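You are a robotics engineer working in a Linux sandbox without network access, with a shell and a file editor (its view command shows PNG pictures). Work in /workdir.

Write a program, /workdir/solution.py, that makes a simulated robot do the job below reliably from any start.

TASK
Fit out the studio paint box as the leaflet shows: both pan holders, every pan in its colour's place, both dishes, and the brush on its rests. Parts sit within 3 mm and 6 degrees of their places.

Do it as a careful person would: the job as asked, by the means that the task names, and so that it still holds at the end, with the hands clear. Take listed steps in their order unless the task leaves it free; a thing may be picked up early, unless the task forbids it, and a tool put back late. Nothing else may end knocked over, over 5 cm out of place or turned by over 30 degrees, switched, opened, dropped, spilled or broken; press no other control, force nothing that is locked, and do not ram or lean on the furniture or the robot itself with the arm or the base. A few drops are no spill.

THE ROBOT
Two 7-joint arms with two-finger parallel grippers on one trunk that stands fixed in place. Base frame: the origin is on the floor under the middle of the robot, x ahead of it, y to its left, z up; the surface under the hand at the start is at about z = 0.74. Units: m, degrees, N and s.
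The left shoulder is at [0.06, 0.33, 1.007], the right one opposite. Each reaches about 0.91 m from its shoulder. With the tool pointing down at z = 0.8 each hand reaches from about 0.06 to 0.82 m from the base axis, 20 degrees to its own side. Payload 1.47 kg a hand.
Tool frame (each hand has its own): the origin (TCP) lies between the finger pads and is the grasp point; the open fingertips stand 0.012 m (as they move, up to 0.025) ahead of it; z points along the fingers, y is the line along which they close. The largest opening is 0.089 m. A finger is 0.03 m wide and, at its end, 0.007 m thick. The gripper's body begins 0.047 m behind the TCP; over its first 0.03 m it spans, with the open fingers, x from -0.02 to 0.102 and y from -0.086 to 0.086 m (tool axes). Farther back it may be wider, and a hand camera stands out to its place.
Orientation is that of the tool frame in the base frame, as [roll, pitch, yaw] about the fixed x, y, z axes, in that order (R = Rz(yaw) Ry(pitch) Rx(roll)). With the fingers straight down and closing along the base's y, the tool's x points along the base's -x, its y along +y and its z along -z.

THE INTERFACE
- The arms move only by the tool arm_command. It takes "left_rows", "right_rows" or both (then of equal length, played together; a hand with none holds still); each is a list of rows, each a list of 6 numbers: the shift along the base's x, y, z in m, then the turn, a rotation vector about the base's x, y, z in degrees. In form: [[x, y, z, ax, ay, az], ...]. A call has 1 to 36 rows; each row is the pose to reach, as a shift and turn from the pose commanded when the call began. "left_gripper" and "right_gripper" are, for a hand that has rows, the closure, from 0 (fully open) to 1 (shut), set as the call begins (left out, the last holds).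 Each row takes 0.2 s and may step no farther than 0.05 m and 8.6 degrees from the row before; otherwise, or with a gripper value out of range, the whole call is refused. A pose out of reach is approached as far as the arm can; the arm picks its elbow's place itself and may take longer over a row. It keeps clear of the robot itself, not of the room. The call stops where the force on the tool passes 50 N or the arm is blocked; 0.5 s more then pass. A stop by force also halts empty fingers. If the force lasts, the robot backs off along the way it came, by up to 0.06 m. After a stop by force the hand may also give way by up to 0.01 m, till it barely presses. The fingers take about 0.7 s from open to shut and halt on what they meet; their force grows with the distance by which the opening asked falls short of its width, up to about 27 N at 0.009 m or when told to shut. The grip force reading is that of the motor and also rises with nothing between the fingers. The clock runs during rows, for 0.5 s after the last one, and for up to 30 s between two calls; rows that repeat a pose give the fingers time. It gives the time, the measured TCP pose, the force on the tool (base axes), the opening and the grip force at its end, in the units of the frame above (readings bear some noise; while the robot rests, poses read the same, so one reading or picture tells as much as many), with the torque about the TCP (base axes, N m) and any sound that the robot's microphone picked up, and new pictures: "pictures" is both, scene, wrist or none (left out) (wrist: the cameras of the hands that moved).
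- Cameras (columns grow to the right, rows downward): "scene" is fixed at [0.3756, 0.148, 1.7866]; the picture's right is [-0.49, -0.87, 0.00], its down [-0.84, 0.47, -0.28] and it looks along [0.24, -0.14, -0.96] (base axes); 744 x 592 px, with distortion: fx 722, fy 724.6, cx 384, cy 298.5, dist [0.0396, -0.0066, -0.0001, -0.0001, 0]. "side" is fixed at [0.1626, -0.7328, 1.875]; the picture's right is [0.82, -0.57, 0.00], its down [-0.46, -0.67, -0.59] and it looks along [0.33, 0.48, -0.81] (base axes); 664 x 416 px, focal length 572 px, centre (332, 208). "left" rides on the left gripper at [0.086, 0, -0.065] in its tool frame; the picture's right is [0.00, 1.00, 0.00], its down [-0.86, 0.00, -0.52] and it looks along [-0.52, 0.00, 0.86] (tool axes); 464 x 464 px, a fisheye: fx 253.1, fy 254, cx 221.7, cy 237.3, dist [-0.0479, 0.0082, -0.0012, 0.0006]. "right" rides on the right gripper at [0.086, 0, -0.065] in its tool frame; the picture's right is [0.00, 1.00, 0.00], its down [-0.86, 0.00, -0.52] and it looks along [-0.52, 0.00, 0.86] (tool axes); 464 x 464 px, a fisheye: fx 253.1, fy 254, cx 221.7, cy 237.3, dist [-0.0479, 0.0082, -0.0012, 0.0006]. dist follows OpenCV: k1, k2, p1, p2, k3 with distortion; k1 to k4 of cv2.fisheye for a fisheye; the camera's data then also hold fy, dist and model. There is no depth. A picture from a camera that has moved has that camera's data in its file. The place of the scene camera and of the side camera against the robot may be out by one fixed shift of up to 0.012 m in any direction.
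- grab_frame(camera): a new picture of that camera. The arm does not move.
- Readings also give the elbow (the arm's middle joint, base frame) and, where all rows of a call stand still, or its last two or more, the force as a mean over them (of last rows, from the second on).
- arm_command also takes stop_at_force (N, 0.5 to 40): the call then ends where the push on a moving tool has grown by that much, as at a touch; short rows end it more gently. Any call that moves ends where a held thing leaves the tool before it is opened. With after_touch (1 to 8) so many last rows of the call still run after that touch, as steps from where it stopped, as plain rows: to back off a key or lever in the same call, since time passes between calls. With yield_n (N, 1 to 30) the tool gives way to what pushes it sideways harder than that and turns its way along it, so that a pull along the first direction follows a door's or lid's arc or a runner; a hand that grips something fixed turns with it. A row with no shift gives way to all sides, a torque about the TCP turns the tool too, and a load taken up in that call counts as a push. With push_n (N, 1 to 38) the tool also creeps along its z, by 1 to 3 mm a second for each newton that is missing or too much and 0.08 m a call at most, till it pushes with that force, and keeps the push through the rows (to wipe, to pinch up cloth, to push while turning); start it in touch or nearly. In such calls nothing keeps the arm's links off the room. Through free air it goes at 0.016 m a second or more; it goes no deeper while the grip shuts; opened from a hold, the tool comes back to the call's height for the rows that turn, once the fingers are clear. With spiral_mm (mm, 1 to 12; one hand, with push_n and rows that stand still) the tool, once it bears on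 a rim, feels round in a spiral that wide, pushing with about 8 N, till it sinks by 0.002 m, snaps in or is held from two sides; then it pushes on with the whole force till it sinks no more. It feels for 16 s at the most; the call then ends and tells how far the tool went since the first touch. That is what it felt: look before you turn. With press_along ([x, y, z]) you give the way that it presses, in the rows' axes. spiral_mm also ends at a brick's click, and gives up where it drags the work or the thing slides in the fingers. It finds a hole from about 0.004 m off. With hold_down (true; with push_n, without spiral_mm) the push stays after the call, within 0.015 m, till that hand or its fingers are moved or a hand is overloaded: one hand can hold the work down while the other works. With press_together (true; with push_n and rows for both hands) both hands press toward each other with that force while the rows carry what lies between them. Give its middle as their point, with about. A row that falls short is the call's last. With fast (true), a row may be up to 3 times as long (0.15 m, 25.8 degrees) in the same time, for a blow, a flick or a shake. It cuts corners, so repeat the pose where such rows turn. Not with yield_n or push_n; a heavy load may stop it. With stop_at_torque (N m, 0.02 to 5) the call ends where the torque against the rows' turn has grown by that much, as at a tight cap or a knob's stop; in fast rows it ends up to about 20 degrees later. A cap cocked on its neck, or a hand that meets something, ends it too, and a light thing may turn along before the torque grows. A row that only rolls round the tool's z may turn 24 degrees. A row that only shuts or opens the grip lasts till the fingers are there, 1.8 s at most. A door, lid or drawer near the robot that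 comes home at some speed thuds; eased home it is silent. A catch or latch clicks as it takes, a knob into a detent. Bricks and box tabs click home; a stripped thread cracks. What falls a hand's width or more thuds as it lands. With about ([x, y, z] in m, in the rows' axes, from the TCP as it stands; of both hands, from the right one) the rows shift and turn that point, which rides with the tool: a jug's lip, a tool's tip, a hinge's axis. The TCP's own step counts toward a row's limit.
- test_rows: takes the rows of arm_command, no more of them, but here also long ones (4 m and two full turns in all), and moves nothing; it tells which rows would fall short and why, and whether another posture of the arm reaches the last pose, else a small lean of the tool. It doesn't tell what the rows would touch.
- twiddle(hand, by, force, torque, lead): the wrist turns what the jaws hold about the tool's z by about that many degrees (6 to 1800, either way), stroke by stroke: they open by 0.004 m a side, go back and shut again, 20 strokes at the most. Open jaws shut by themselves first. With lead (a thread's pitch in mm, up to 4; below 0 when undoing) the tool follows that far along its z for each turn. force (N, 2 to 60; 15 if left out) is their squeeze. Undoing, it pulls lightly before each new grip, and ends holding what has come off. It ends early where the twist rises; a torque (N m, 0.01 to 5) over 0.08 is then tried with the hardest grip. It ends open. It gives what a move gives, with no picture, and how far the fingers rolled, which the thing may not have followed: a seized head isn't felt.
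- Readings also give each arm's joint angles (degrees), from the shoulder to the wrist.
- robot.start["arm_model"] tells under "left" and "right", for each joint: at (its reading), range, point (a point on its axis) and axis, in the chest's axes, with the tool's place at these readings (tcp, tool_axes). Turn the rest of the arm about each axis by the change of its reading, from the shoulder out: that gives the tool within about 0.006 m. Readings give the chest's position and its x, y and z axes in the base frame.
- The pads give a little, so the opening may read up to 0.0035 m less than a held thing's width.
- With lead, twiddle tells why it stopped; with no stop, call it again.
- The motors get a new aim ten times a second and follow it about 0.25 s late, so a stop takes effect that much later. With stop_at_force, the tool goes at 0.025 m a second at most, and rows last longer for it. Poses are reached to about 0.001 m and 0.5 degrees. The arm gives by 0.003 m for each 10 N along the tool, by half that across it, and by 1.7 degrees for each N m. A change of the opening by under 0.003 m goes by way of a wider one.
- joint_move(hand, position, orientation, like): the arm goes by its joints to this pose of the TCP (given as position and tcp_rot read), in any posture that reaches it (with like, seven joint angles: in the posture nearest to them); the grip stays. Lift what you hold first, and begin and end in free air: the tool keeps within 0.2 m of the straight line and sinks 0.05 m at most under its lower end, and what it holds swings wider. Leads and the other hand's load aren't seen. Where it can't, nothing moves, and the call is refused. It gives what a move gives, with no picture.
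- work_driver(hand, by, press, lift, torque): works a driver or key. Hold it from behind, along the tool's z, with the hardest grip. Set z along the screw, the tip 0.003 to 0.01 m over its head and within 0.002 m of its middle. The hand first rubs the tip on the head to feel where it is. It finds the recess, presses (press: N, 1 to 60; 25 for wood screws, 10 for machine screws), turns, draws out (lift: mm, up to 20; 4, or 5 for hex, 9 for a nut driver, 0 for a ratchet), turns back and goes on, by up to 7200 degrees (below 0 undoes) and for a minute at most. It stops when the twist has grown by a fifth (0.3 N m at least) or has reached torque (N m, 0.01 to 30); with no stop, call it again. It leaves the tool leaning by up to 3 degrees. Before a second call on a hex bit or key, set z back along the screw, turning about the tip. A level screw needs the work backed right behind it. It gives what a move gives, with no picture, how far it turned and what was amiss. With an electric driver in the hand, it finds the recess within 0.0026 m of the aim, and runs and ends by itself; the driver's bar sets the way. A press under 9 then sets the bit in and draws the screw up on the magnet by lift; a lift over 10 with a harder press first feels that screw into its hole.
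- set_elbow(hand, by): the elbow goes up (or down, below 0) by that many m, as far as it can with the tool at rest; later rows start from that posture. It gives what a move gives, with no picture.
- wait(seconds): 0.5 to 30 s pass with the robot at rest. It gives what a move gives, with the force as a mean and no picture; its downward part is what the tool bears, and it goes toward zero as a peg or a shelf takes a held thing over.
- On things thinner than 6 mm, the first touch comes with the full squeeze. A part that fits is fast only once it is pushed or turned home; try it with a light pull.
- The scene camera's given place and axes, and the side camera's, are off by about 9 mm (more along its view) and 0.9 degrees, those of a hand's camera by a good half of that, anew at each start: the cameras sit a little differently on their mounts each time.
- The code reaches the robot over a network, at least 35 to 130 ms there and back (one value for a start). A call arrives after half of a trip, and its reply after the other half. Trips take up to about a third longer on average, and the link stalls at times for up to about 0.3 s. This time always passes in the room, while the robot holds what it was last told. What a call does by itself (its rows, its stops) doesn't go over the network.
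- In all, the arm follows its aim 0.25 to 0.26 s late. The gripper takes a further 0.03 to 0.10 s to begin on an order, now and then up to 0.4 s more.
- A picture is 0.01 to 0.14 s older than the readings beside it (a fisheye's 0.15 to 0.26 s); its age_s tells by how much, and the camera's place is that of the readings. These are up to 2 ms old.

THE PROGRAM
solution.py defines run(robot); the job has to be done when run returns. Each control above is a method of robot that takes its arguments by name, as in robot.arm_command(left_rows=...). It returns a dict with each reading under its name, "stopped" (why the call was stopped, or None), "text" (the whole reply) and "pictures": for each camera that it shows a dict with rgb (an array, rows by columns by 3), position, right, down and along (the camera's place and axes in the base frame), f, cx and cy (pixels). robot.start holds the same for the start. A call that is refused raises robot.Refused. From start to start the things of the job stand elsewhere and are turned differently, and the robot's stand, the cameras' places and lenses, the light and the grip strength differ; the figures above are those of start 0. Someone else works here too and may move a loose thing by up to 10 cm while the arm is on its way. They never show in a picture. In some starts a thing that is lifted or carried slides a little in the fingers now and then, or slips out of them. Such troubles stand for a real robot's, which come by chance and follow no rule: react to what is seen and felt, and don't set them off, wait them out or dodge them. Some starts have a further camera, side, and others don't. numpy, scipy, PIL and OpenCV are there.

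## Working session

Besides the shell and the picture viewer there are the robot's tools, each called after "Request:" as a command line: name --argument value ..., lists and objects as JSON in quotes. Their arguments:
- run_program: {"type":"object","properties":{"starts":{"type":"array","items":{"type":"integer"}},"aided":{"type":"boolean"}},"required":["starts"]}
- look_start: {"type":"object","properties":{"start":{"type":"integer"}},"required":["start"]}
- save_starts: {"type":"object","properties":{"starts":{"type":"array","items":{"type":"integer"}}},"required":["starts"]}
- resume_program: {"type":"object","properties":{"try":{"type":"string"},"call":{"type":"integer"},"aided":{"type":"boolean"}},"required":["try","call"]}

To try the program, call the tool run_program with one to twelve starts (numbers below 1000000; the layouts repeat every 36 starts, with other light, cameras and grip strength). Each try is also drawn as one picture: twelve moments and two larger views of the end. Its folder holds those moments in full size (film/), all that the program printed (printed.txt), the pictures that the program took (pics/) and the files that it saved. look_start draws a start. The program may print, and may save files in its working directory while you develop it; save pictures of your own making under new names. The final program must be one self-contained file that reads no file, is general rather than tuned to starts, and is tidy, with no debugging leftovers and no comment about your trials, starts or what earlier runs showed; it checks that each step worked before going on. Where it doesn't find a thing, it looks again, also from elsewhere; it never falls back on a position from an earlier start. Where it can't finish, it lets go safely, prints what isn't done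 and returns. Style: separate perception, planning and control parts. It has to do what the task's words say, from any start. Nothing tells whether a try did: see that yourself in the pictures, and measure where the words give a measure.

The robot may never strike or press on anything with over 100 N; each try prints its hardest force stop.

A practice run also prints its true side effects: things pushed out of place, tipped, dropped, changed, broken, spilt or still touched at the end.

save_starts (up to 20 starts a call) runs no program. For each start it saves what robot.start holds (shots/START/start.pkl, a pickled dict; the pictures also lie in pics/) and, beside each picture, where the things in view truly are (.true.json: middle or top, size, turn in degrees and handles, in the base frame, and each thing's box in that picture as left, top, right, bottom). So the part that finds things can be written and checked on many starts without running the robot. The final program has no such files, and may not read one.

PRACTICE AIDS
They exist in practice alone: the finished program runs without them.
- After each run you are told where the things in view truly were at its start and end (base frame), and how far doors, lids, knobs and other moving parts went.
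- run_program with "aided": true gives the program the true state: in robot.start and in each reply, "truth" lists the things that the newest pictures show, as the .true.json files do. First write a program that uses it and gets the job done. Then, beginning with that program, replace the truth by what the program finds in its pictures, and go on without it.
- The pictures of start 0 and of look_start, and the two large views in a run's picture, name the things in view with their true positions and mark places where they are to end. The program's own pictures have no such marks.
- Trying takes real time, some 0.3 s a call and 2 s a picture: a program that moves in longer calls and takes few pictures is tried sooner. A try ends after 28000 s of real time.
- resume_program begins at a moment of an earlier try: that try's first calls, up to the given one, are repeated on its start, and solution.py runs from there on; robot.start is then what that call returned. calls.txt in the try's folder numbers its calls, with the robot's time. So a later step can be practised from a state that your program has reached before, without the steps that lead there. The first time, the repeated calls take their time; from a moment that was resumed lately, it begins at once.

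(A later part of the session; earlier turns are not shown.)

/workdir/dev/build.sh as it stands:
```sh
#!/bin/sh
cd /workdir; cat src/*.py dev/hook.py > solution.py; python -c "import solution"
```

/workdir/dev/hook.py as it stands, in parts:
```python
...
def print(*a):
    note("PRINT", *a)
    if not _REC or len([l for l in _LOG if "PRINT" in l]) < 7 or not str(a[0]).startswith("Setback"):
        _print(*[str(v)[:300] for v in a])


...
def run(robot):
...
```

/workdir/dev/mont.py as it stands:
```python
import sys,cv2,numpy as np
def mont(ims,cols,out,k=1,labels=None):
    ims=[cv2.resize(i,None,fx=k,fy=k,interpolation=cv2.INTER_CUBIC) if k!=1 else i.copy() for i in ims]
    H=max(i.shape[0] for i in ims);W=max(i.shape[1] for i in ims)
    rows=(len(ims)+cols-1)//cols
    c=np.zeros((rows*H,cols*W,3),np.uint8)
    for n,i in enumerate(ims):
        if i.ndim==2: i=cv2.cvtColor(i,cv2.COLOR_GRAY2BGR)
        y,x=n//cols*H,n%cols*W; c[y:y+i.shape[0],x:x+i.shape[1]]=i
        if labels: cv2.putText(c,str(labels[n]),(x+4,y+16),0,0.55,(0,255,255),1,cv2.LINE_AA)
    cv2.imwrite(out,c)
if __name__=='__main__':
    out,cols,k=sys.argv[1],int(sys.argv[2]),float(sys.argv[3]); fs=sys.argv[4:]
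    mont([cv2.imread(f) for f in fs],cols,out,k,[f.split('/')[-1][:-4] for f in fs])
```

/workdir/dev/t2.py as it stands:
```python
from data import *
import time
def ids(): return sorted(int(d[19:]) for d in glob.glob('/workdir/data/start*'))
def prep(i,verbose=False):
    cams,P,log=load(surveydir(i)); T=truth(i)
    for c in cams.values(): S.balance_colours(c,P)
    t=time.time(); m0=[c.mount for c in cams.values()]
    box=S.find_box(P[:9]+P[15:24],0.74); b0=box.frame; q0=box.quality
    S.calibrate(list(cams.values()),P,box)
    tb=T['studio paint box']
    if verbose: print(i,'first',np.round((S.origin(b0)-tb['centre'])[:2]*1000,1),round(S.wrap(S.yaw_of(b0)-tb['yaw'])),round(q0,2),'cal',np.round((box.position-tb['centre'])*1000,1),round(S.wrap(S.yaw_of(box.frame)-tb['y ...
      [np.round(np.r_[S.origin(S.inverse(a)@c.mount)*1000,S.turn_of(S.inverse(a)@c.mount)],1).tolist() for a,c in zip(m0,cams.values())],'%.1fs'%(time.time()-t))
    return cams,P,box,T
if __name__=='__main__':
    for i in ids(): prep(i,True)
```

```bash
cd /workdir && cat src/28_scene.py src/30_reach.py src/32_grips.py
```

```text
# ----------------------------------------------------------------------------------------------
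# Perception: the scene as a whole
# ----------------------------------------------------------------------------------------------

def refit(thing, pictures, moves, cover):
    """A thing's pose in these pictures, if it is within a few mm of where it was, and how well they show it."""
    if not pictures:
        return thing.frame, 0.0
    if thing.shape not in PANS:
        return fit(thing.shape.edges, thing.frame, pictures, moves, (5, 3, 2), cover)
    face = max((Face(thing.shape, lie) for lie in LIES), key=lambda face: (thing.frame @ face.frame)[2, 2])
    frames, scores = FaceScore(pictures).climb(face, thing.frame[None], 1 * MM, 3, moves, count=60)
    return fit(face.edges, frames[0], pictures, moves, (1.5, 1.2), cover)[0], scores[0]


def ground(table):
    return Solids.spanning((-500, 2000, -2000, 2000, -40, 0)).at(level(0, 0, table))


def solids_of(things):
    return Solids.join([thing.solids for thing in things])


class Scene:
    """What is on the table and where, and which part is meant for which place."""

    SEEN, SURE = 0.3, 0.55

    def __init__(self, box, leaflet, paints):
        self.box, self.leaflet, self.paints = box, leaflet, paints
        self.table = box.position[2] - BOX.size[2]
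        self.mats, self.stands, self.parts, self.clutter = [], [], [], Solids()

    def _bearers(self):
        return [self.box] + self.mats + [part for part in self.parts if part.seat and part.shape in HOLDERS]

    def _things(self):
        return [self.box, self.leaflet] + self.mats + self.stands + self.parts

    def floors(self):
        """The surfaces on which a part may lie flat."""
        return Solids.join([ground(self.table)] + [thing.solids[0] for thing in self._bearers()])

    def obstacles(self, without=None):
        """Everything that stands on those surfaces."""
        bearers = self._bearers()
        return Solids.join([self.clutter] + [thing.solids[1:] if thing in bearers else thing.solids
                                             for thing in self._things() if thing is not without])

    def _surroundings(self):
        """What a loose pan may rest against, other than its like."""
        things = [thing for thing in self._things() if thing.seat or thing.shape not in PANS]
        return Solids.join([ground(self.table), solids_of(things)])

    def cover(self, without=None):
        """What may hide a thing from a camera."""
        return solids_of([self.leaflet] + [part for part in self.parts if part is not without])

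    def seated(self, place):
        return next((part for part in self.parts if part.seat is place), None)

    def loose(self):
        return [part for part in self.parts if not part.seat]

    def empty_places(self):
        return [place for place in PLACES if not self.seated(place)]

    def base_of(self, place):
        """The thing that takes the part for this place."""
        return place.within and self.seated(place.within) or self.box

    def target(self, place):
        base = self.base_of(place)
        return base.frame @ (place.frame if base is self.box else inverse(place.within.frame) @ place.frame)

    def doubtful(self, part):
        """Whether a part needs a closer look before it is gripped."""
        return not part.inspected and (part.shape not in PANS or not part.upright or part.quality < self.SURE)

    def _misfit(self, part, place):
        """Below 0 if this part may be the one for this place."""
        misfit = 0.2 - part.quality + 0.05 * np.linalg.norm(part.position - origin(self.target(place)))
        if part.shape not in PANS:
            return misfit
        apart = 0.1 if part.tint is None else tint_distance(part.tint[None], self.paints[part.shape])[0, place.pocket]
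        if lean_of(part.frame) > 60:
            apart = 0.4 * min(apart, 0.25)
        return misfit + 3 * apart if apart < 0.14 else 1.0

    def choice(self):
        """The loose part that is meant for each empty place."""
        places, parts = self.empty_places(), self.loose()
        misfits = np.array([[self._misfit(part, place) if part.shape is place.shape else 1.0 for part in parts]
                            for place in places]).reshape(len(places), len(parts))
        pairs = zip(*linear_sum_assignment(np.minimum(misfits, 0)))
        return {places[i]: parts[j] for i, j in pairs if misfits[i, j] < 0}

    def blockers(self, place, part):
        """The other loose parts that lie on or right beside a place."""
        return [other for other in self.loose() if other is not part
                and other.solids.clearance(place.shape.solids, self.target(place)) < 10 * MM]

    def track(self, thing, picture, hidden=Solids()):
        """Bring a thing's place up to date from one close picture; false if it isn't there."""
        frame, quality = refit(thing, [picture], SLIDING, Solids.join([self.cover(thing), hidden]))
        note("track", thing, frame, quality)
        if quality < self.SEEN or np.linalg.norm(origin(frame) - thing.position) > 5 * MM:
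            return False
        thing.frame = frame
        return True

    def confirm(self, part, place, pictures):
        """Whether these pictures show the part sitting in this place; it is marked accordingly."""
        target, cover = self.target(place), self.cover(part)
        views = best_pictures(pictures, origin(target @ pose([0, 0, part.shape.size[2] / 2])), 5)
        frame, quality = refit(Thing(part.shape, target), views, FREE if len(views) > 2 else SLIDING, cover)
        offset = inverse(target) @ frame
        lean = abs(90 - np.degrees(np.arccos(offset[2, 0]))) if part.shape is BRUSH else lean_of(offset)
        sits = (quality > self.SEEN and np.linalg.norm(origin(offset)) < 2.2 * MM and lean < 6
                and abs(wrap(yaw_of(offset), part.shape.period)) < 5)
        if sits and part.shape in PANS:
            tint = colour_at(origin(frame @ Face(part.shape).frame), views)
            sits = tint_distance(tint[None], self.paints[part.shape])[0, place.pocket] < 0.14
            note("tint", place.name, tint_distance(tint[None], self.paints[part.shape])[0].round(2))
        note("confirm", place.name, sits, len(views), offset, quality)
        part.seat = place if sits else None
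        if sits:
            part.frame = level(*origin(frame)[:2], origin(target)[2], yaw_of(frame))
        return sits

    def match_again(self, part, pictures):
        """Put what close pictures show of a part in its stead."""
        self.parts.remove(part)
        floors = self.floors()
        if part.shape in PANS:
            found = match_pan(part.position, pictures, floors, self._surroundings())
        elif part.shape is DISH:
            found = match_dish(part.position, pictures, floors)
        else:
            found = match_long_thing(part.shape, part.frame, pictures)
        note("again", part, found)
        if found.quality > self.SEEN:
            self.parts.append(replace(found, inspected=True))

    def update(self, pictures, thorough=False):
        """Find everything anew in an overview; a thorough search also tries what only one picture hints at."""
        seated = sorted((part for part in self.parts if part.seat), key=lambda part: part.seat.step)
        self.parts = seated
        self._follow_box(pictures)
        for part in seated:
            if not self.confirm(part, part.seat, pictures):
                part.quality, part.inspected = self.SEEN, False
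        unsure, self.parts = self.loose(), [part for part in seated if part.seat]
        self.mats = find_mats(pictures, self.table)
        self._find_long_parts(pictures)
        self._find_small_parts(pictures, 1 if thorough else 2)
        self.parts += [part for part in unsure if solids_of(self.loose()).distances(part.position).min(initial=1) > 0]
        chosen = list(self.choice().values())
        self.parts = [part for part in self.parts if part.seat or part in chosen or part.quality > 0.47]
        self.clutter = find_clutter(pictures, self.table, solids_of(self._things()))

    def _follow_box(self, pictures):
        """Find the box again; what sits in it goes with it."""
        frame, quality = refit(self.box, best_pictures(pictures, self.box.position, 8), SLIDING, self.cover())
        note("box", self.box, frame, quality)
        if quality < 0.5 and (box := find_box(pictures, self.table)):
            views = best_pictures(pictures, box.position, 8)
            for guess in box.frame @ spin(2, np.array([0, 180])):
                cover = solids_of(self.parts).at(guess @ inverse(self.box.frame))
                frame, quality = max((frame, quality), fit(BOX.edges, guess, views, SLIDING, (8, 5, 3, 2), cover),
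                                     key=lambda match: match[1])
        motion = frame @ inverse(self.box.frame)
        for thing in [self.box] + self.parts:
            thing.frame = motion @ thing.frame

    def _find_long_parts(self, pictures):
        """The holders and the brush, and the stands on which they were laid out."""
        known = solids_of([self.leaflet] + self.parts)
        for shapes, hue in ((HOLDERS, "holder"), ((BRUSH,), "brush")):
            missing = [shape for shape in shapes if all(part.shape is not shape for part in self.parts)]
            self.parts += find_long_things(missing, hue, pictures, self.table, known) if missing else []
        cradles = [Thing(CRADLE, part.frame @ pose([0, 0, -11 * MM])) for part in self.loose()
                   if part.shape is BRUSH and part.position[2] - self.floors().top(part.position)[0] > 8 * MM]
        self.stands = cradles or [stand for stand in self.stands if stand.shape is CRADLE]
        if not any(part.shape in HOLDERS for part in self.loose()):
            known = solids_of([self.leaflet, self.box] + self.parts + self.stands)
            self.stands += find_long_things([STRIP, STRIP], "strip", pictures, self.table, known)

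    def _find_small_parts(self, pictures, votes):
        floors = self.floors()
        cover = solids_of([self.leaflet] + self.parts)
        patches = [even_patches(picture, floors, cover) for picture in pictures]
        missing = sum(place.shape is DISH for place in self.empty_places())
        if missing:
            dishes = [match_dish(spot, pictures, floors) for spot in agreed_spots(patches, (500, 2600), 16 * MM, votes)]
            self.parts += apart_from_each_other([dish for dish in dishes if dish.quality > 0.42])[:missing]
        if any(place.shape in PANS for place in self.empty_places()):
            solids, pans = self._surroundings(), []
            taken = [part for part in self.parts if part.seat or part.shape is DISH]
            for spot in agreed_spots(patches, (25, 560), 9 * MM, votes):
                if solids_of(taken + [pan for pan in pans if pan.quality > 0.5]).top(spot)[0] < self.table:
                    pans.append(match_pan(spot, pictures, floors, solids))
            self.parts += apart_from_each_other([pan for pan in pans if pan.quality > self.SEEN])


def apart_from_each_other(things):
    """The best matches first, without those that lie inside a better one."""
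    kept = []
    for thing in sorted(things, key=lambda thing: -thing.quality):
        if solids_of(kept).distances(thing.position).min(initial=1) > 4 * MM:
            kept.append(thing)
    return kept


# ----------------------------------------------------------------------------------------------
# Planning: what the arms can reach
# ----------------------------------------------------------------------------------------------

def tool_pose(position, yaw, tilt=0.0):
    """Fingers down; yaw 0 has the camera on the robot's side, and a tilt over 0 raises it."""
    return pose(position) @ spin(2, yaw) @ spin(1, 180.0 + np.asarray(tilt))


class Reach:
    """One arm with its elbow up: which tool poses suit it, and how it turns between them."""

    STRETCH_MARGIN = 10 * MM
    NEAREST_WRIST = 0.2
    LEAST_BEND = 14.0
    MOST_TWIST = 138.0

    def __init__(self, model, chest):
        points, axes = np.array(model["point"]) + chest, np.array(model["axis"])
        along = np.array(model["tool_axes"])[2]
        self.shoulder = points[1]
        self.upper = np.linalg.norm(points[3] - points[1])
        self.fore = np.linalg.norm(points[5] - points[3])
        self.skew = np.arccos(abs(unit(points[5] - points[3]) @ axes[4]))
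        to_tool = model["tcp"] + chest - points[5]
        self.length = to_tool @ along
        self.offset = np.linalg.norm(to_tool - self.length * along)
        self.signs = np.sign(axes[0][2]), -np.sign(axes[6] @ along)

    def bearing(self, position):
        d = position - self.shoulder
        return np.degrees(np.arctan2(d[..., 1], d[..., 0]))

    def posture(self, tools):
        """The wrist's place and distance from the shoulder, its bend, and the last joint's twist."""
        along = tools[..., :3, 2]
        back = origin(tools) - self.length * along
        forearm = unit((origin(tools) - self.shoulder) * [1, 1, 0]) + UP * 0.5
        for _ in range(5):
            outward = unit(forearm - along * dot(forearm, along)[..., None])
            wrist = back - self.offset * outward
            d = wrist - self.shoulder
            span = np.linalg.norm(d, axis=-1)
            cosine = (span ** 2 + self.fore ** 2 - self.upper ** 2) / (2 * span * self.fore)
            slope = np.arcsin(d[..., 2] / span) - np.arccos(np.clip(cosine, -1, 1)) - self.skew
            forearm = unit(d * [1, 1, 0]) * np.cos(slope)[..., None] + UP * np.sin(slope)[..., None]
        bend = np.degrees(np.arccos(np.clip(dot(forearm, along), -1, 1)))
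        upward = unit(d * [1, 1, 0]) * -np.sin(slope)[..., None] + UP * np.cos(slope)[..., None]
        bend = np.where(dot(along, upward) < 0, bend, -bend)
        x = tools[..., :3, 0]
        twist = np.degrees(np.arctan2(dot(np.cross(x, outward), along), dot(x, outward)))
        return wrist, span, bend, twist

    def slack(self, tools):
        """How far poses keep from each of the arm's limits; 1 is ample."""
        wrist, span, bend, twist = self.posture(tools)
        return np.stack([(self.upper + self.fore - self.STRETCH_MARGIN - span) / 0.015,
                         (span - self.NEAREST_WRIST) / 0.04,
                         (bend - self.LEAST_BEND) / 12,
                         (self.MOST_TWIST - np.abs(twist)) / 30,
                         (wrist[..., 2] - origin(tools)[..., 2] - 0.07) / 0.04])

    def strain(self, tools):
        """0 for an easy pose, about 1 near a limit, and infinite where the margin to one is used up."""
        slack = self.slack(tools)
        return np.where(slack.min(0) < -0.4, np.inf, np.sum(np.maximum(1 - slack, 0) ** 2 + 8 * np.maximum(-slack, 0), 0))

    def _coordinates(self, tool):
        tilt = turn_between(-UP, tool[:3, 2])
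        yaw = yaw_of(pose(turn=-tilt) @ tool)
        return np.r_[origin(tool), tilt, wrap(yaw - self.bearing(origin(tool)))]

    def between(self, start, goal):
        """Closely spaced poses on a straight line, turning the way that the last joint allows."""
        a, b = self._coordinates(start), self._coordinates(goal)
        count = 2 + int(max(np.linalg.norm(b[:3] - a[:3]) / 0.008, np.abs(b[3:] - a[3:]).max() / 3))
        c = np.linspace(a, b, count)
        yaw = c[:, 6] + self.bearing(c[:, :3]) + 180
        return nudge(tool_pose(c[:, :3], yaw), turn=c[:, 3:6])

    def joints_like(self, tool):
        """Rough joint angles of the elbow-up posture at a pose."""
        _, _, bend, twist = self.posture(tool)
        return [float(v) for v in (self.signs[0] * self.bearing(origin(tool)), 0, 0, 110, 0, bend,
                                   self.signs[1] * twist)]


# ----------------------------------------------------------------------------------------------
# Planning: grips
# ----------------------------------------------------------------------------------------------

@dataclass
class Handling:
    """How a shape may be held (mm and degrees).

    The fingers close along its y axis turned by one of `jaws`, and lean about that line by one of
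    `pitches`. Their tips pass its middle by one of `depths`, one of `offsets` aside. `area` is the
    contact that makes a firm hold. A `skew` is a turn away from square that the pads undo in closing.
    """
    jaws: tuple
    pitches: range
    offsets: range
    depths: tuple
    area: float
    skews: tuple = ()
    rolls: tuple = (0,)


PAN_HANDLING = Handling((0, 90), range(0, 360, 6), range(-12, 13, 3), (-6, -4.5, -3, -1.5, 0, 1.5), 80,
                        skews=tuple(skew for a in (12, -12, 24, -24, 36, -36) for skew in ((0, 0, a), (a * 0.7, 0, 0))))
HOLDER_HANDLING = Handling((0,), range(1), range(-24, 25, 8), (-0.7, 0, 1), 125,
                           skews=tuple((roll, 0, 0) for roll in (4, -4, 8, -8, 12, -12)))
HANDLING = {FULL_PAN: PAN_HANDLING, HALF_PAN: PAN_HANDLING, FULL_HOLDER: HOLDER_HANDLING, HALF_HOLDER: HOLDER_HANDLING,
            DISH: Handling((0,), range(-30, 31, 10), range(1), (-5, -2, 1), 330),
            BRUSH: Handling((0, 180), range(-20, 21, 10), range(-2, 3, 2), (2.5, 4, 6), 270,
                            rolls=(0, 10, -10, 20, -20, 30, -30))}


def symmetries(shape):
    """The turns that leave a shape as it was."""
    yaw, roll = grid(np.arange(0, 360, max(shape.period, 15)), HANDLING[shape].rolls)
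    return spin(2, yaw) @ spin(0, roll)


@dataclass(eq=False)
class Grips:
    """Grips of one width: the tool's poses in the shape's frame as it shuts and as it holds, and their costs."""
    width: float
    opening: float
    square: bool
    picks: np.ndarray
    holds: np.ndarray
    costs: np.ndarray

    @property
    def release(self):
        return self.width + 6 * MM


@functools.cache
def grips_for(shape):
    """All sets of grips for a shape, the better ones first."""
    way, sets = HANDLING[shape], []
    pitch, offset, depth = grid(way.pitches, way.offsets, way.depths)
    lean, tip = spin(1, 180.0 + pitch), pose(np.c_[offset, 0 * offset, depth] * MM)
    for jaw in way.jaws:
        length, width, height = np.abs(spin(2, jaw)[:3, :3]) @ shape.size
        u, w = grid((np.arange(40) - 19.5) / 40 * length, (np.arange(20) - 9.5) / 20 * height)
        face = transform(inverse(lean @ tip), np.c_[u, 0 * u, w])
        covered = (np.abs(face[..., 0]) < PAD_HALF_WIDTH) & (face[..., 2] < 0)
        firmness = covered.mean(1) * length * height / MM ** 2 / way.area
        lever = np.abs(covered @ u) / np.maximum(covered.sum(1), 1)
        costs = 3 * np.maximum(1 - firmness, 0) ** 2 + (lever / (12 * MM)) ** 2 + (offset / 30) ** 2 + depth / 100 + 0.1
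        tool, firm = tip @ pose([0, 0, -tip_reach(width)]), firmness > 0.35
        for skew, spare in itertools.product(((0, 0, 0),) + way.skews, (14 * MM, 6 * MM)):
            span = np.abs(pose(turn=skew)[1, :3]) @ [length, width, height]
            extra = 0.6 * (spare < 10 * MM) + any(skew) * (1 + np.abs(skew) @ [0.12, 0, 0.07])
            picks, holds = spin(2, jaw) @ pose(turn=skew) @ lean @ tool, spin(2, jaw) @ lean @ tool
            sets.append(Grips(width, span + spare, not any(skew), picks[firm], holds[firm], costs[firm] + extra))
    return sorted(sets, key=lambda grips: grips.costs.min())


def squared(held, hold):
    """A part's pose in the tool frame once the pads have lined it up as in `hold`, and centred it."""
    across = held[:3, :3] @ hold[:3, 1]
    return nudge(held, [0, -held[1, 3], 0], turn_between(across, np.array([0.0, 1.0, 0.0])))
```

```bash
cd /workdir && cat src/34_plan.py src/40_control.py
```

```text
# ----------------------------------------------------------------------------------------------
# Planning: transfers, routes and viewpoints
# ----------------------------------------------------------------------------------------------

HOVER = 43 * MM


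def above(frame, height=HOVER):
    return nudge(frame, np.multiply.outer(height, UP))


def padded_hand(opening, widest=None):
    return Solids.join([finger_solids(opening, widest), HAND_BODY.grown(4 * MM), HAND_CAMERA.grown(4 * MM)])


@dataclass
class Transfer:
    """One pick and place. `pick` and `hold` are tool poses in the part's frame.

    `goal` is the part's pose when it is let go: in the frame of `place`, or of the base if there is none.
    """
    side: str
    part: Thing
    grips: Grips
    pick: np.ndarray
    hold: np.ndarray
    goal: np.ndarray
    cost: float
    place: Place = None


class Planner:
    """Plans for both arms among these obstacles and floors; the first floor is the table."""

    MOST_LEAN = 52.0

    def __init__(self, reaches, floors, obstacles=Solids()):
        self.reaches, self.floors = reaches, floors
        self.table = floors.corners()[0, :, 2].max()
        self.obstacles = Solids.join([floors.at(pose(-3 * MM * UP)), obstacles])

    def _crowding(self, hand, tools):
        """The cost of how close the hand comes to things on its way straight down to these poses."""
        gap = self.obstacles.clearance(hand, above(tools[:, None], np.array([0, 15 * MM, HOVER])), 3.5 * MM).min(1)
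        blocked = (gap < 0.2 * MM) | (self.floors.clearance(hand, tools, 1 * MM) < 0.7 * MM)
        return np.where(blocked, np.inf, ((3.5 * MM - gap) / (3 * MM)) ** 2)

    def _easiest(self, side, frames, costs, grips, hand):
        """For each grip, which of these poses of the part suits the arm best, and its cost."""
        reach, tools = self.reaches[side], frames[:, None] @ grips
        lean = 180 - lean_of(tools)
        lowest = (tools[..., 2, :3] @ hand.corners().reshape(-1, 3).T).min(-1) + tools[..., 2, 3]
        crossing = np.maximum(-tools[..., 1, 3] * np.sign(reach.shoulder[1]), 0)
        total = costs[:, None] + (lean / 35) ** 2 + (crossing / 0.25) ** 2
        able = (lean < self.MOST_LEAN) & (lowest > self.table + 0.7 * MM)
        total[~able] = np.inf
        total[able] += np.maximum(reach.strain(tools[able]), reach.strain(above(tools[able])))
        rows, columns = np.argsort(total, 0)[:4], np.arange(len(grips))
        total, tools = total[rows, columns], tools[rows, columns]
        able = np.isfinite(total)
        if able.any():
            total[able] += self._crowding(hand, tools[able])
        return rows[total.argmin(0), columns], total.min(0)

    def _transfer(self, part, goals, goal_costs, sets):
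        """The cheapest way to bring a part to one of these poses, or None."""
        turns, best = symmetries(part.shape), None
        starts = part.frame @ turns
        for grips, side in itertools.product(sets, SIDES):
            lean = (180 - lean_of(starts[:, None] @ grips.picks)).min(0)
            least = np.where(lean < self.MOST_LEAN, grips.costs + (lean / 35) ** 2, np.inf)
            order = np.argsort(least)[:np.isfinite(least).sum()]
            for batch in np.array_split(order, len(order) // 40 + 1):
                if not len(batch) or best and least[batch[0]] > best.cost - 0.05:
                    break
                start, costs = self._easiest(side, starts, np.zeros(len(starts)), grips.picks[batch],
                                             padded_hand(grips.width, grips.opening))
                costs += grips.costs[batch]
                keep = costs < (best.cost if best else np.inf)
                batch, start, costs = batch[keep], start[keep], costs[keep]
                if not len(batch):
                    continue
                goal, more = self._easiest(side, goals, goal_costs, grips.holds[batch],
                                           padded_hand(grips.width, grips.release))
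                n = np.argmin(costs + more)
                if costs[n] + more[n] < (best.cost if best else np.inf):
                    turn = turns[start[n]]
                    best = Transfer(side, part, grips, turn @ grips.picks[batch[n]], turn @ grips.holds[batch[n]],
                                    goals[goal[n]] @ inverse(turn), costs[n] + more[n])
        return best

    def to_place(self, part, place, target):
        """Straight into its place: only for a part that lies level and can be gripped squarely."""
        if not part.upright:
            return None
        goals = above(target @ symmetries(part.shape), 1.2 * MM)
        move = self._transfer(part, goals, np.zeros(len(goals)), [g for g in grips_for(part.shape) if g.square])
        return move and replace(move, goal=inverse(target) @ above(move.goal, -1.2 * MM), place=place)

    def _free_spots(self, shape, yaw):
        """Level poses on the open table that both arms reach easily, a few for each quarter turn, and their costs."""
        x, y = grid(np.arange(0.28, 0.66, 0.03), np.arange(-0.36, 0.37, 0.03))
        things = self.obstacles[1:]
        spots, costs = [], []
        for quarter in range(4):
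            frames = level(x, y, self.table, yaw + 90 * quarter)
            gap = things.clearance(shape.solids, above(frames, shape.size[2] / 2), 60 * MM)
            cost = ((60 * MM - gap) / (30 * MM)) ** 2 + ((x - 0.4) / 0.3) ** 2 + (y / 0.25) ** 2 + 0.2 * (quarter % 2)
            best = [n for n in np.argsort(cost)[:2] if gap[n] > 15 * MM]
            spots.append(frames[best])
            costs.append(cost[best])
        costs = np.concatenate(costs)
        return np.concatenate(spots), costs - costs.min(initial=np.inf)

    def aside(self, part, yaw):
        """Onto the open table, right way up if that can be done, else on any side from which it can be righted."""
        spots, spot_costs = self._free_spots(part.shape, yaw)
        pan = part.shape in PANS
        leans = [(0, 0, 0)] + [lean for a in (15, -15, 30, -30) for lean in ((a, 0, 0), (0, a, 0)) if pan]
        for lies in (LIES[:1], LIES[1:5], LIES[5:])[:3 if pan else 1]:
            spot, lie, lean, drop = grid(range(len(spots)), range(len(lies)), range(len(leans)), [1.2, 3, 5.5])
            turns = pose(turn=np.array(leans)[lean]) @ pose(turn=np.array(lies)[lie])
            goals = above(spots[spot] @ turns, depth_below(part.shape, turns) + drop * MM)
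            costs = spot_costs[spot] + (np.abs(leans).sum(1)[lean] / 35) ** 2 + ((drop - 1.2) / 5) ** 2
            move = len(goals) and self._transfer(part, goals, costs, grips_for(part.shape))
            if move:
                return move
        return None

    def route(self, side, start, goal, load):
        """A path on which the arm stays within its limits and `load`, in the tool frame, stays clear."""
        reach = self.reaches[side]
        room = min(15 * MM, self.obstacles.clearance(load, np.array([start, goal])).min() - 1 * MM)
        slack = min(-0.3, reach.slack(np.array([start, goal])).min() - 0.1)

        def drawn_in(tool, lift, back):
            return nudge(tool, (lift * UP + back * unit((reach.shoulder - origin(tool)) * [1, 1, 0])) * MM)

        detours = [[]] + [[drawn_in(start, *way), drawn_in(goal, *way)]
                          for way in ((30, 0), (50, 30), (80, 80), (120, 0), (140, 140))]
        front = np.array([0.48, 0.4 * reach.shoulder[1], self.table + 0.2])
        detours += [[stops[0], tool_pose(front, 180 + reach.bearing(front)), stops[1]] for stops in detours[1:]]
        for stops in detours:
            stops = [start] + stops + [goal]
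            path = np.concatenate([reach.between(a, b) for a, b in zip(stops, stops[1:])])
            if reach.slack(path).min() > slack and self.obstacles.clearance(load, path).min() >= room:
                return path
        return None

    def viewpoint(self, side, mount, target, azimuth, slant, distance):
        """The tool pose from which a hand's camera sees a target most nearly as wished, and its cost.

        The camera is to be at this distance, `slant` degrees from straight above toward `azimuth`.
        """
        reach = self.reaches[side]
        eye = target + (spin(2, azimuth) @ spin(1, slant))[:3, 2] * distance
        turn, tilt, back = grid(np.arange(-180, 180, 15), np.arange(-24, 37, 5), [0, 0.03, 0.06, 0.1])
        eyes = eye + back[:, None] * unit((reach.shoulder - eye) * [1, 1, 0])
        tools = tool_pose(eyes, 180 + azimuth + turn, tilt) @ pose(-origin(mount))
        sight = (tools @ mount)[:, :3, :3] @ [0, -0.26, 0.966]
        aside = np.linalg.norm(turn_between(sight, unit(target - eyes)), axis=1)
        costs = reach.strain(tools) + (aside / 16) ** 2 + np.abs(turn) / 100 + (back / 0.045) ** 2
        best = np.argsort(np.where(aside < 28, costs, np.inf))[:150]
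        clear = (self.obstacles.clearance(padded_hand(OPENINGS[-2]), tools[best]) > 15 * MM) & (aside[best] < 28)
        n = best[clear.argmax()]
        return tools[n], costs[n] if clear.any() else np.inf


# ----------------------------------------------------------------------------------------------
# Control
# ----------------------------------------------------------------------------------------------

class Trouble(Exception):
    """A step did not go as planned."""


class Arm:
    """Turns paths into calls for one arm, and keeps its newest readings.

    Rows count from the commanded pose, `aim`, round which the readings scatter by most of a mm;
    so it is kept as a running mean of them.
    """

    ROW_SHIFT = 45 * MM
    ROW_TURN = 7.7
    MOST_ROWS = 30
    TOUCH = 3.0

    def __init__(self, robot, side):
        self.robot, self.side = robot, side
        self._read(robot.start)
        self.reach = Reach(robot.start["arm_model"][side], np.array(robot.start["chest position"]))
        self.camera = Camera(robot.start["pictures"][side], self.tool)

    def _read(self, reply, aim=None):
        self.tool = pose(reply[self.side + "_position"])
        self.tool[:3, :3] = Rotation.from_euler("xyz", reply[self.side + "_tcp_rot"], degrees=True).as_matrix()
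        self.opening = reply[self.side + "_gripper_width"]
        if aim is None or reply["stopped"] or np.linalg.norm(origin(self.tool) - origin(aim)) > 2.5 * MM:
            self.aim, self.readings = self.tool, 1
        else:
            self.readings = min(self.readings + 1, 7)
            self.aim = nudge(aim, *(step / self.readings for step in step_between(aim, self.tool)))
        return reply

    def _call(self, control, aim=None, **arguments):
        try:
            return self._read(getattr(self.robot, control)(**arguments), aim)
        except self.robot.Refused as refusal:
            raise Trouble(f"the {self.side} arm refused a move: {refusal}") from None

    def _command(self, tools, opening=None, **options):
        options[self.side + "_rows"] = np.hstack(step_between(self.aim, np.asarray(tools))).tolist()
        if opening is not None:
            options[self.side + "_gripper"] = closure_for(opening)
        return self._call("arm_command", tools[-1], **options)

    def _spaced(self, path, step):
        """Poses along a path, one a row, slowing down toward its end."""
        path = np.concatenate([[self.aim], path])
        shifts, turns = step_between(path[:-1], path[1:])
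        rows = np.maximum(np.linalg.norm(shifts, axis=1) / step, np.linalg.norm(turns, axis=1) / self.ROW_TURN)
        along = np.r_[0, np.cumsum(rows + 1e-9)]
        ease = min(0.4, along[-1] / 3)
        marks = np.r_[np.linspace(0, along[-1] - ease, int(along[-1] - ease) + 2)[1:], along[-1]]
        leg = np.clip(np.searchsorted(along, marks) - 1, 0, len(rows) - 1)
        share = ((marks - along[leg]) / np.diff(along)[leg])[:, None]
        return nudge(path[leg], shifts[leg] * share, turns[leg] * share)

    def follow(self, path, opening=None, look=False, step=ROW_SHIFT):
        """Go along closely spaced poses to the last one; with `look`, rest there and take a picture."""
        tools = self._spaced(path, step)
        tools = np.concatenate([tools] + [tools[-1:]] * 2 * look)
        parts = np.array_split(tools, (len(tools) - 1) // self.MOST_ROWS + 1)
        for part in parts:
            reply = self._command(part, opening, pictures="wrist" if look and part is parts[-1] else "none")
            if reply["stopped"] or np.linalg.norm(origin(part[-1]) - origin(self.tool)) > 6 * MM:
                raise Trouble(f"the {self.side} hand stopped short: {reply['stopped'] or 'out of reach'}")
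        return Picture(self.camera, reply["pictures"][self.side]["rgb"], self.tool, self.opening) if look else None

    def swing(self, tool):
        """Go by the joints to the elbow-up posture at this pose."""
        angles = Rotation.from_matrix(tool[:3, :3]).as_euler("xyz", degrees=True)
        self._call("joint_move", hand=self.side, position=origin(tool).tolist(), orientation=angles.tolist(),
                   like=self.reach.joints_like(tool))

    def lower(self, *path, step=8 * MM):
        """Go along straight lines through these poses until something is touched; true if that ended the move."""
        return bool(self._command(self._spaced(path, step), stop_at_force=self.TOUCH)["stopped"])

    def set_opening(self, opening):
        self._command([self.aim], opening)
```

```bash
cd /workdir && cat src/50_job.py
```

```text
# ----------------------------------------------------------------------------------------------
# The job
# ----------------------------------------------------------------------------------------------

class Job:
    """Works through the leaflet's steps, looking before and after each move."""

    ROUGH_TABLE = 0.74
    MOST_SETBACKS = 14
    MOST_TRIES = 7
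    OVERVIEW = [(x, y, slant) for x, slant, ys in ((0.41, 16, (0.5, 0.3, 0.1)), (0.6, 6, (0.1, 0.3, 0.5)),
                                                   (0.79, -6, (0.5, 0.3, 0.1))) for y in ys]
    WIDER_VIEW = [(x, y, slant) for x, slant, ys in ((0.33, 16, (0.6, 0.2, 0.0)), (0.51, 11, (0.0, 0.2, 0.4, 0.6)),
                                                     (0.7, 0, (0.6, 0.4, 0.2, 0.0)), (0.86, -10, (0.2, 0.4))) for y in ys]
    ALL_ROUND = ((0, 31), (70, 11), (105, -4), (0, -9), (-70, 11), (-105, -4))
    PECKS = ((0, 0), (0, 0), (0.8, 0), (-0.8, 0), (0, 0.7), (0, -0.7), (1.6, 0), (-1.6, 0),
             (1, 1), (-1, -1), (1, -1), (-1, 1), (2.6, 0), (-2.6, 0), (3.7, 0), (-3.7, 0))

    def __init__(self, robot):
        self.arms = {side: Arm(robot, side) for side in SIDES}
        self.scene, self.busy, self.load = None, None, None
        self.tries = Counter()

    # Getting about

    def _rest(self, arm):
        sign = np.sign(arm.reach.shoulder[1])
        return tool_pose([0.33, 0.48 * sign, self.ROUGH_TABLE + 0.24], 180 + 20 * sign)

    def _planner(self, without=None):
        reaches = {side: arm.reach for side, arm in self.arms.items()}
        if not self.scene:
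            return Planner(reaches, ground(self.ROUGH_TABLE))
        return Planner(reaches, self.scene.floors(), self.scene.obstacles(without))

    def _go(self, arm, goal, opening=None, look=False, lift=0.0):
        """Take a hand to a pose by a free route, first straight up by `lift`; the other arm makes way."""
        if self.busy not in (None, arm):
            self.park()
        self.busy = arm
        load = padded_hand(min(arm.opening, opening or 1), max(arm.opening, opening or 0))
        if self.load:
            load = Solids.join([load, self.load.solids])
        start = above(arm.tool, lift)
        path = self._planner().route(arm.side, start, goal, load)
        if path is None:
            raise Trouble(f"the {arm.side} arm has no free route")
        return arm.follow(path, opening, look)

    def park(self):
        if self.busy:
            self._go(self.busy, self._rest(self.busy))
            self.busy = None

    # Looking

    def _views(self, arm, wishes):
        """Pictures from the viewpoints nearest to these (target, azimuth, slant, distance)."""
        planner = self._planner()
        views = [planner.viewpoint(arm.side, arm.camera.mount, *wish) for wish in wishes]
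        return [self._go(arm, tool, OPENINGS[-2], look=True) for tool, cost in views if np.isfinite(cost)]

    def _overview(self, spots, turn=0):
        pictures = []
        for arm in sorted(self.arms.values(), key=lambda arm: arm is not self.busy):
            sign = np.sign(arm.reach.shoulder[1])
            targets = [(np.array([x, y * sign, self.ROUGH_TABLE]), slant) for x, y, slant in spots]
            pictures += self._views(arm, [(target, arm.reach.bearing(target) + turn * sign, slant, 0.24)
                                          for target, slant in targets])
        return pictures

    def _close_ups(self, part):
        """Pictures of a part from three sides, by the arm that gets there best; a pan on edge is seen front and back."""
        planner, point = self._planner(), part.position

        def wishes(arm):
            bearing, slant, turns = arm.reach.bearing(point), 26, np.array([-110, 0, 110])
            if abs(lean_of(part.frame) - 90) < 35:
                front = wrap(np.degrees(np.arctan2(part.frame[1, 2], part.frame[0, 2])) - bearing, 180)
                slant, turns = 40, front - np.copysign([0, 90, 180], front)
            return [(point, bearing + turn, slant, 0.16) for turn in turns]

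        def effort(arm):
            costs = [min(planner.viewpoint(arm.side, arm.camera.mount, *wish)[1], 10) for wish in wishes(arm)]
            return sum(costs) + 1.5 * (arm is not self.busy) + max(-point[1] * np.sign(arm.reach.shoulder[1]), 0) / 0.1

        arm = min(self.arms.values(), key=effort)
        return self._views(arm, wishes(arm))

    def get_to_know(self):
        """Find the box, fit the cameras' mounts on it, read the leaflet and find all the rest."""
        for arm in self.arms.values():
            arm.swing(self._rest(arm))
        cameras, pictures = [arm.camera for arm in self.arms.values()], []
        for spots in (self.OVERVIEW, self.WIDER_VIEW):
            pictures += self._overview(spots)
            for camera in cameras:
                balance_colours(camera, pictures)
            box, close = find_box(pictures, self.ROUGH_TABLE), []
            if not box:
                continue
            for arm in sorted(self.arms.values(), key=lambda arm: arm is not self.busy):
                bearing = arm.reach.bearing(box.position)
                close += self._views(arm, [(box.position, bearing + turn, slant, 0.19) for turn, slant in self.ALL_ROUND])
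            calibrate(cameras, pictures + close, box)
            leaflet = find_leaflet(pictures + close, box.position[2] - BOX.size[2])
            if leaflet and box.quality > 0.5:
                self.scene = Scene(box, leaflet, read_leaflet(pictures + close, leaflet))
                return self.scene.update(pictures + close)
        raise Trouble("the box or the leaflet is nowhere to be seen")

    def survey(self, thorough=False):
        pictures = self._overview(self.OVERVIEW) + (self._overview(self.WIDER_VIEW, 60) if thorough else [])
        self.scene.update(pictures, thorough)
        note("scene", self.scene)

    def inspect(self, part, place=None):
        """Look at a part closely: does it sit in its place, or else how does it lie?"""
        pictures = self._close_ups(part)
        near = place and np.linalg.norm(part.position - origin(self.scene.target(place))) < 8 * MM
        if not (near and self.scene.confirm(part, place, pictures)):
            self.scene.match_again(part, pictures)

    # Handling

    def _pick(self, arm, move):
        part, name = move.part, move.part.shape.name
        picture = self._go(arm, above(part.frame @ move.pick), move.grips.opening, look=True)
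        if not self.scene.track(part, picture):
            raise Trouble(f"the {name} is not where it was seen")
        tool = part.frame @ move.pick
        if arm.lower(tool) and (origin(arm.tool) - origin(tool))[2] > 1.5 * MM:
            raise Trouble(f"the hand met something on its way down to the {name}")
        arm.set_opening(0.0)
        self.scene.parts.remove(part)
        self.load = Thing(part.shape, squared(inverse(arm.tool) @ part.frame, move.hold))
        note("held", self.load.frame @ move.hold, arm.opening / MM)
        self._check_hold(arm, move)

    def _check_hold(self, arm, move):
        grips = move.grips
        least, most = (grips.width, grips.width + 2.5 * MM) if grips.square else (min(move.part.shape.size[:2]), grips.opening)
        if not least - 3.5 * MM < arm.opening < most:
            raise Trouble(f"the fingers do not hold the {move.part.shape.name} as they should")

    def _insert(self, arm, move):
        """Bring the held part into its place; where it lands on the rim, try again a little aside. True once it is home."""
        place = move.place

        def home():
            return self.scene.target(place) @ move.goal @ inverse(self.load.frame)

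        picture = self._go(arm, above(home()), look=True, lift=HOVER)
        self._check_hold(arm, move)
        if not self.scene.track(self.scene.base_of(place), picture, self.load.solids.at(arm.tool)):
            raise Trouble("the box is not where it was seen")
        clear, height = (10 if place.shape is BRUSH else 7) * MM, 0.0
        for along, across in self.PECKS:
            tool = nudge(home(), home()[:3, :2] @ [along, across] * [MM, MM, 0])
            if not arm.lower(above(tool, max(clear, height + 2.5 * MM))):
                arm.lower(above(tool, -2 * MM), step=2 * MM)
            height = (origin(arm.tool) - origin(tool))[2]
            note("insert", along, across, inverse(home()) @ arm.tool)
            if height < 1.8 * MM:
                return True
            if height > clear + 5 * MM:
                raise Trouble(f"the {place.name} met something above its place")
        return False

    def _set_down(self, arm, tool):
        self._go(arm, above(tool), lift=HOVER)
        arm.lower(above(tool, 4 * MM)) or arm.lower(above(tool, -7 * MM), step=3 * MM)

    def _let_go(self, arm, opening):
        """Open the fingers and draw the hand straight up; gives a picture from there."""
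        arm.set_opening(opening)
        self.load = None
        return arm.follow([above(arm.tool)], look=True, step=15 * MM)

    def carry(self, move):
        arm, part = self.arms[move.side], move.part
        note("carry", move)
        self._pick(arm, move)
        picked, home = arm.tool, False
        try:
            if move.place:
                home = self._insert(arm, move)
            else:
                self._set_down(arm, move.goal @ inverse(self.load.frame))
        except Trouble:
            if arm.opening > move.grips.width / 2:
                self._set_down(arm, picked)
            raise
        part.frame, part.inspected = arm.tool @ self.load.frame, False
        picture = self._let_go(arm, move.grips.release)
        self.scene.parts.append(part)
        if not (home and self.scene.confirm(part, move.place, [picture])):
            self.inspect(part, move.place)

    def recover(self):
        """Let go of whatever is between the fingers, and draw the hand up."""
        arm = self.busy
        if arm and self.load:
            arm.set_opening(min(arm.opening + 8 * MM, OPENINGS[-1]))
        self.load = None
        if arm and arm.tool[2, 3] < self.scene.table + 0.1:
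            arm.follow([above(arm.tool)], step=15 * MM)

    # Deciding

    def _plan(self, part, place):
        """The next move for a part: into its place, or first onto the open table if that is much safer."""
        planner, target = self._planner(part), self.scene.target(place)
        direct = planner.to_place(part, place, target)
        if direct and (direct.cost < 1.2 or self.tries[place] >= 2):
            return direct
        detour = planner.aside(part, yaw_of(target))
        return direct if direct and (not detour or direct.cost < detour.cost + 1.0) else detour

    def _clear_away(self, parts):
        """Inspect or move one of these parts; false if none can be moved."""
        for part in parts:
            if self.scene.doubtful(part):
                self.inspect(part)
                return True
            if move := self._planner(part).aside(part, yaw_of(self.scene.box.frame)):
                self.carry(move)
                return True
        return False

    def advance(self, places):
        """Make one look or move toward filling these places."""
        chosen = self.scene.choice()
        wanted = [(place, chosen[place]) for place in places if place in chosen and self.tries[place] < self.MOST_TRIES]
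        for place, part in wanted:
            at_place = np.linalg.norm(part.position - origin(self.scene.target(place))) < 8 * MM
            if self.scene.doubtful(part) or at_place and not part.inspected:
                return self.inspect(part, place)
            if self._clear_away(self.scene.blockers(place, part)):
                self.tries[place] += 1
                return
            if move := self._plan(part, place):
                self.tries[place] += 1
                return self.carry(move)
        for part in self.scene.loose():
            if part not in chosen.values() and not part.inspected and len(wanted) < len(places):
                return self.inspect(part)
        for place, part in wanted:
            self.tries[place] += 1
            if self._clear_away([other for other in self.scene.loose() if other is not part
                                 and other.solids.distances(part.position).min() < 60 * MM]):
                return
        raise Trouble("no way was found to fill: " + ", ".join(place.name for place in places))

    def work(self):
        """Fill the places in the leaflet's order, with a fresh survey after the holders, after trouble and at the end."""
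        self.get_to_know()
        note("scene", self.scene)
        setbacks, stale, thorough, surveyed_step = 0, False, False, PLACES[0].step
        while setbacks < self.MOST_SETBACKS:
            try:
                empty = self.scene.empty_places()
                step = empty[0].step if empty else None
                if stale or step != surveyed_step and (surveyed_step == PLACES[0].step or not empty):
                    self.survey(thorough)
                    stale, surveyed_step = False, min((place.step for place in self.scene.empty_places()), default=None)
                elif not empty:
                    return
                else:
                    self.advance([place for place in empty if place.step == step])
                    thorough = False
            except Trouble as trouble:
                print(f"Setback: {trouble}.")
                setbacks, stale = setbacks + 1, True
                thorough = str(trouble).startswith("no way")
                self.recover()


def run(robot):
    job = Job(robot)
    try:
        job.work()
        job.park()
    except Trouble as trouble:
        print(f"Stopped: {trouble}.")
    empty = job.scene.empty_places() if job.scene else PLACES
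    print("Not done: " + ", ".join(place.name for place in empty) if empty else "The paint box is fitted out.")
```

```bash
cd /workdir && for d in runs/008_*; do echo $d $(stat -c '%y' $d/printed.txt | cut -c12-19) $(ls -t --full-time $d/pics | tail -1 | awk '{print $7}' | cut -c1-8) $(tail -1 $d/printed.txt | cut -c1-80); done; sh dev/build.sh; df -h /workdir | tail -1; du -sh runs data
```

```text
runs/008_start0 19:48:43 00:00:00 calls 66 real 80s cpu 1s
runs/008_start11 19:49:31 00:00:00 calls 66 real 76s cpu 1s
runs/008_start16 19:49:32 00:00:00 calls 66 real 77s cpu 1s
runs/008_start19 19:48:46 00:00:00 calls 66 real 81s cpu 1s
runs/008_start22 19:49:14 00:00:00 calls 66 real 83s cpu 1s
runs/008_start26 19:48:45 00:00:00 calls 66 real 82s cpu 1s
runs/008_start29 19:49:14 00:00:00 calls 66 real 82s cpu 1s
runs/008_start3 19:49:32 00:00:00 calls 66 real 78s cpu 1s
runs/008_start4 19:49:12 00:00:00 calls 66 real 81s cpu 1s
runs/008_start6 19:49:35 00:00:00 calls 66 real 80s cpu 1s
runs/008_start7 19:49:11 00:00:00 calls 66 real 79s cpu 1s
runs/008_start9 19:48:45 00:00:00 calls 66 real 81s cpu 1s
/dev/vda        252G  2.6G   79G   4% /
797M	runs
143M	data
```

```bash
cd /workdir/dev && cat t16.py data.py rp.py && python - <<'E'
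import subprocess,resource,time
t=time.time()
subprocess.run(["python","t16.py","3"],stdout=subprocess.DEVNULL)
print(resource.getrusage(resource.RUSAGE_CHILDREN).ru_maxrss/1024, time.time()-t)
E
free -m
```

```text
# offline: scene + planning of every part on the recorded surveys
from t2 import *
def scene_of(i):
    cams,P,box,T=prep(i); L=S.find_leaflet(P,box.position[2]-.018)
    sc=S.Scene(box,L,S.read_leaflet(P,L)); sc.update(P); return sc,P
def job_of(i):
    class R:
        start=pickle.load(open(f'/workdir/shots/{i}/start.pkl','rb'))
    return S.Job(R)
if __name__=='__main__':
  for i in map(int,sys.argv[1:]):
    job=job_of(i); t=time.process_time(); job.scene,P=scene_of(i); sc=job.scene; t1=time.process_time()
    ch=sc.choice(); print('##',i,'missing',[p.name for p in S.PLACES if p not in ch],'extra',[S._fmt(p) for p in sc.parts if p not in ch.values()],'%.0fs'%(t1-t))
    for pl in S.PLACES:
        if pl not in ch: continue
        part=ch[pl]; t=time.process_time(); m=job._plan(part,pl); dt=time.process_time()-t
        if not m or not m.place or m.cost>1.0 or dt>1.5: print('  ',pl.name,S._fmt(m) if m else 'NONE '+S._fmt(part),'%.1fs'%dt)
        if m and not m.place:
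            part.frame=S.level(*S.origin(m.goal)[:2],sc.table+part.shape.size[2]/2,S.yaw_of(m.goal)); m=job._plan(part,pl)
            if not m or not m.place or m.cost>1: print('      then',S._fmt(m))
        part.frame=sc.target(pl); part.seat=pl
import pickle, glob, json, sys, numpy as np, cv2, importlib.util, os
sys.path.insert(0,'/workdir/dev')
from mont import mont
PATH='/tmp/sol_dev%d.py'%os.getpid()
def module():
    src=''.join(open(f).read() for f in sorted(glob.glob('/workdir/src/*.py'))+['/workdir/dev/hook.py'])
    open(PATH,'w').write(src)
    spec=importlib.util.spec_from_file_location('sol_dev',PATH); m=importlib.util.module_from_spec(spec); sys.modules['sol_dev']=m; spec.loader.exec_module(m); import linecache; linecache.getlines(PATH); return m
S=module()
def unpack(rep):
    rep=dict(rep)
    if rep.get('pictures'): rep['pictures']={k:dict(v,rgb=cv2.imdecode(v['rgb'],1)) for k,v in rep['pictures'].items()}
    return rep
def tool(rep,h):
    T=S.pose(rep[h+'_position']); T[:3,:3]=S.Rotation.from_euler('xyz',rep[h+'_tcp_rot'],degrees=True).as_matrix(); return T
def records(path):
    f=open(path+'/rec.pkl','rb'); out=[]
    while True:
        try: out.append(pickle.load(f))
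        except (EOFError,pickle.UnpicklingError): break
    return out[0] if isinstance(out[0],list) else out
def load(path):
    log=records(path); st=unpack(log[0][2])
    cams={h:S.Camera(st['pictures'][h],tool(st,h)) for h in S.SIDES}; P=[]
    for n,(name,kw,rep) in enumerate(log[1:]):
        for h,p in (unpack(rep).get('pictures') or {}).items():
            if h in cams and h+'_position' in rep:
                P.append(S.Picture(cams[h],p['rgb'],tool(rep,h),rep[h+'_gripper_width'])); P[-1].call=n+1; P[-1].side=h
    return cams,P,log
def surveydir(i): return sorted(glob.glob(f'/workdir/data/start{i}'))[-1]
def truth(i):
    T={}
    for f in glob.glob(f'/workdir/shots/{i}/pics/*.true.json'):
        for t in json.load(open(f))['things']: T[t['name']]=t
    return T
def bgr(a,gain=1): return np.clip(a*gain,0,255).astype(np.uint8)[:,:,::-1].copy()
from data import *
import time
def replay(path,n0=30):
    cams,P,log=load(path); first=P[:n0]
    for c in cams.values(): S.balance_colours(c,first[:18])
    box=S.find_box(first[:18],.74); S.calibrate(list(cams.values()),first,box)
    return cams,P,box,{p.call:p for p in P}
def crop(p,c,r=24,k=4,gain=150):
    u=p.project(c[None])[0]; M=np.array([[k,0,r*k-k*u[0]],[0,k,r*k-k*u[1]]],np.float32)
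    return cv2.warpAffine(bgr(p.image*gain),M,(2*r*k,2*r*k),flags=cv2.INTER_CUBIC),M
def overlay(im,M,p,edges,frame,col=(0,0,255)):
    px,clear=S.draw_edges(edges,frame[None],p)
    for a,b in px[0][clear[0]]:
        cv2.line(im,tuple(np.round((M@np.r_[a,1])*16).astype(int)),tuple(np.round((M@np.r_[b,1])*16).astype(int)),col,1,cv2.LINE_AA,4)
F=S._fmt
def delta(a,b): return F(S.nudge(S.pose(),S.origin(a)-S.origin(b),S.turn_of(a@S.inverse(b))))
376.3984375 33.133209466934204
               total        used        free      shared  buff/cache   available
Mem:            3984         366        3523          13         318        3618
Swap:              0           0           0
```

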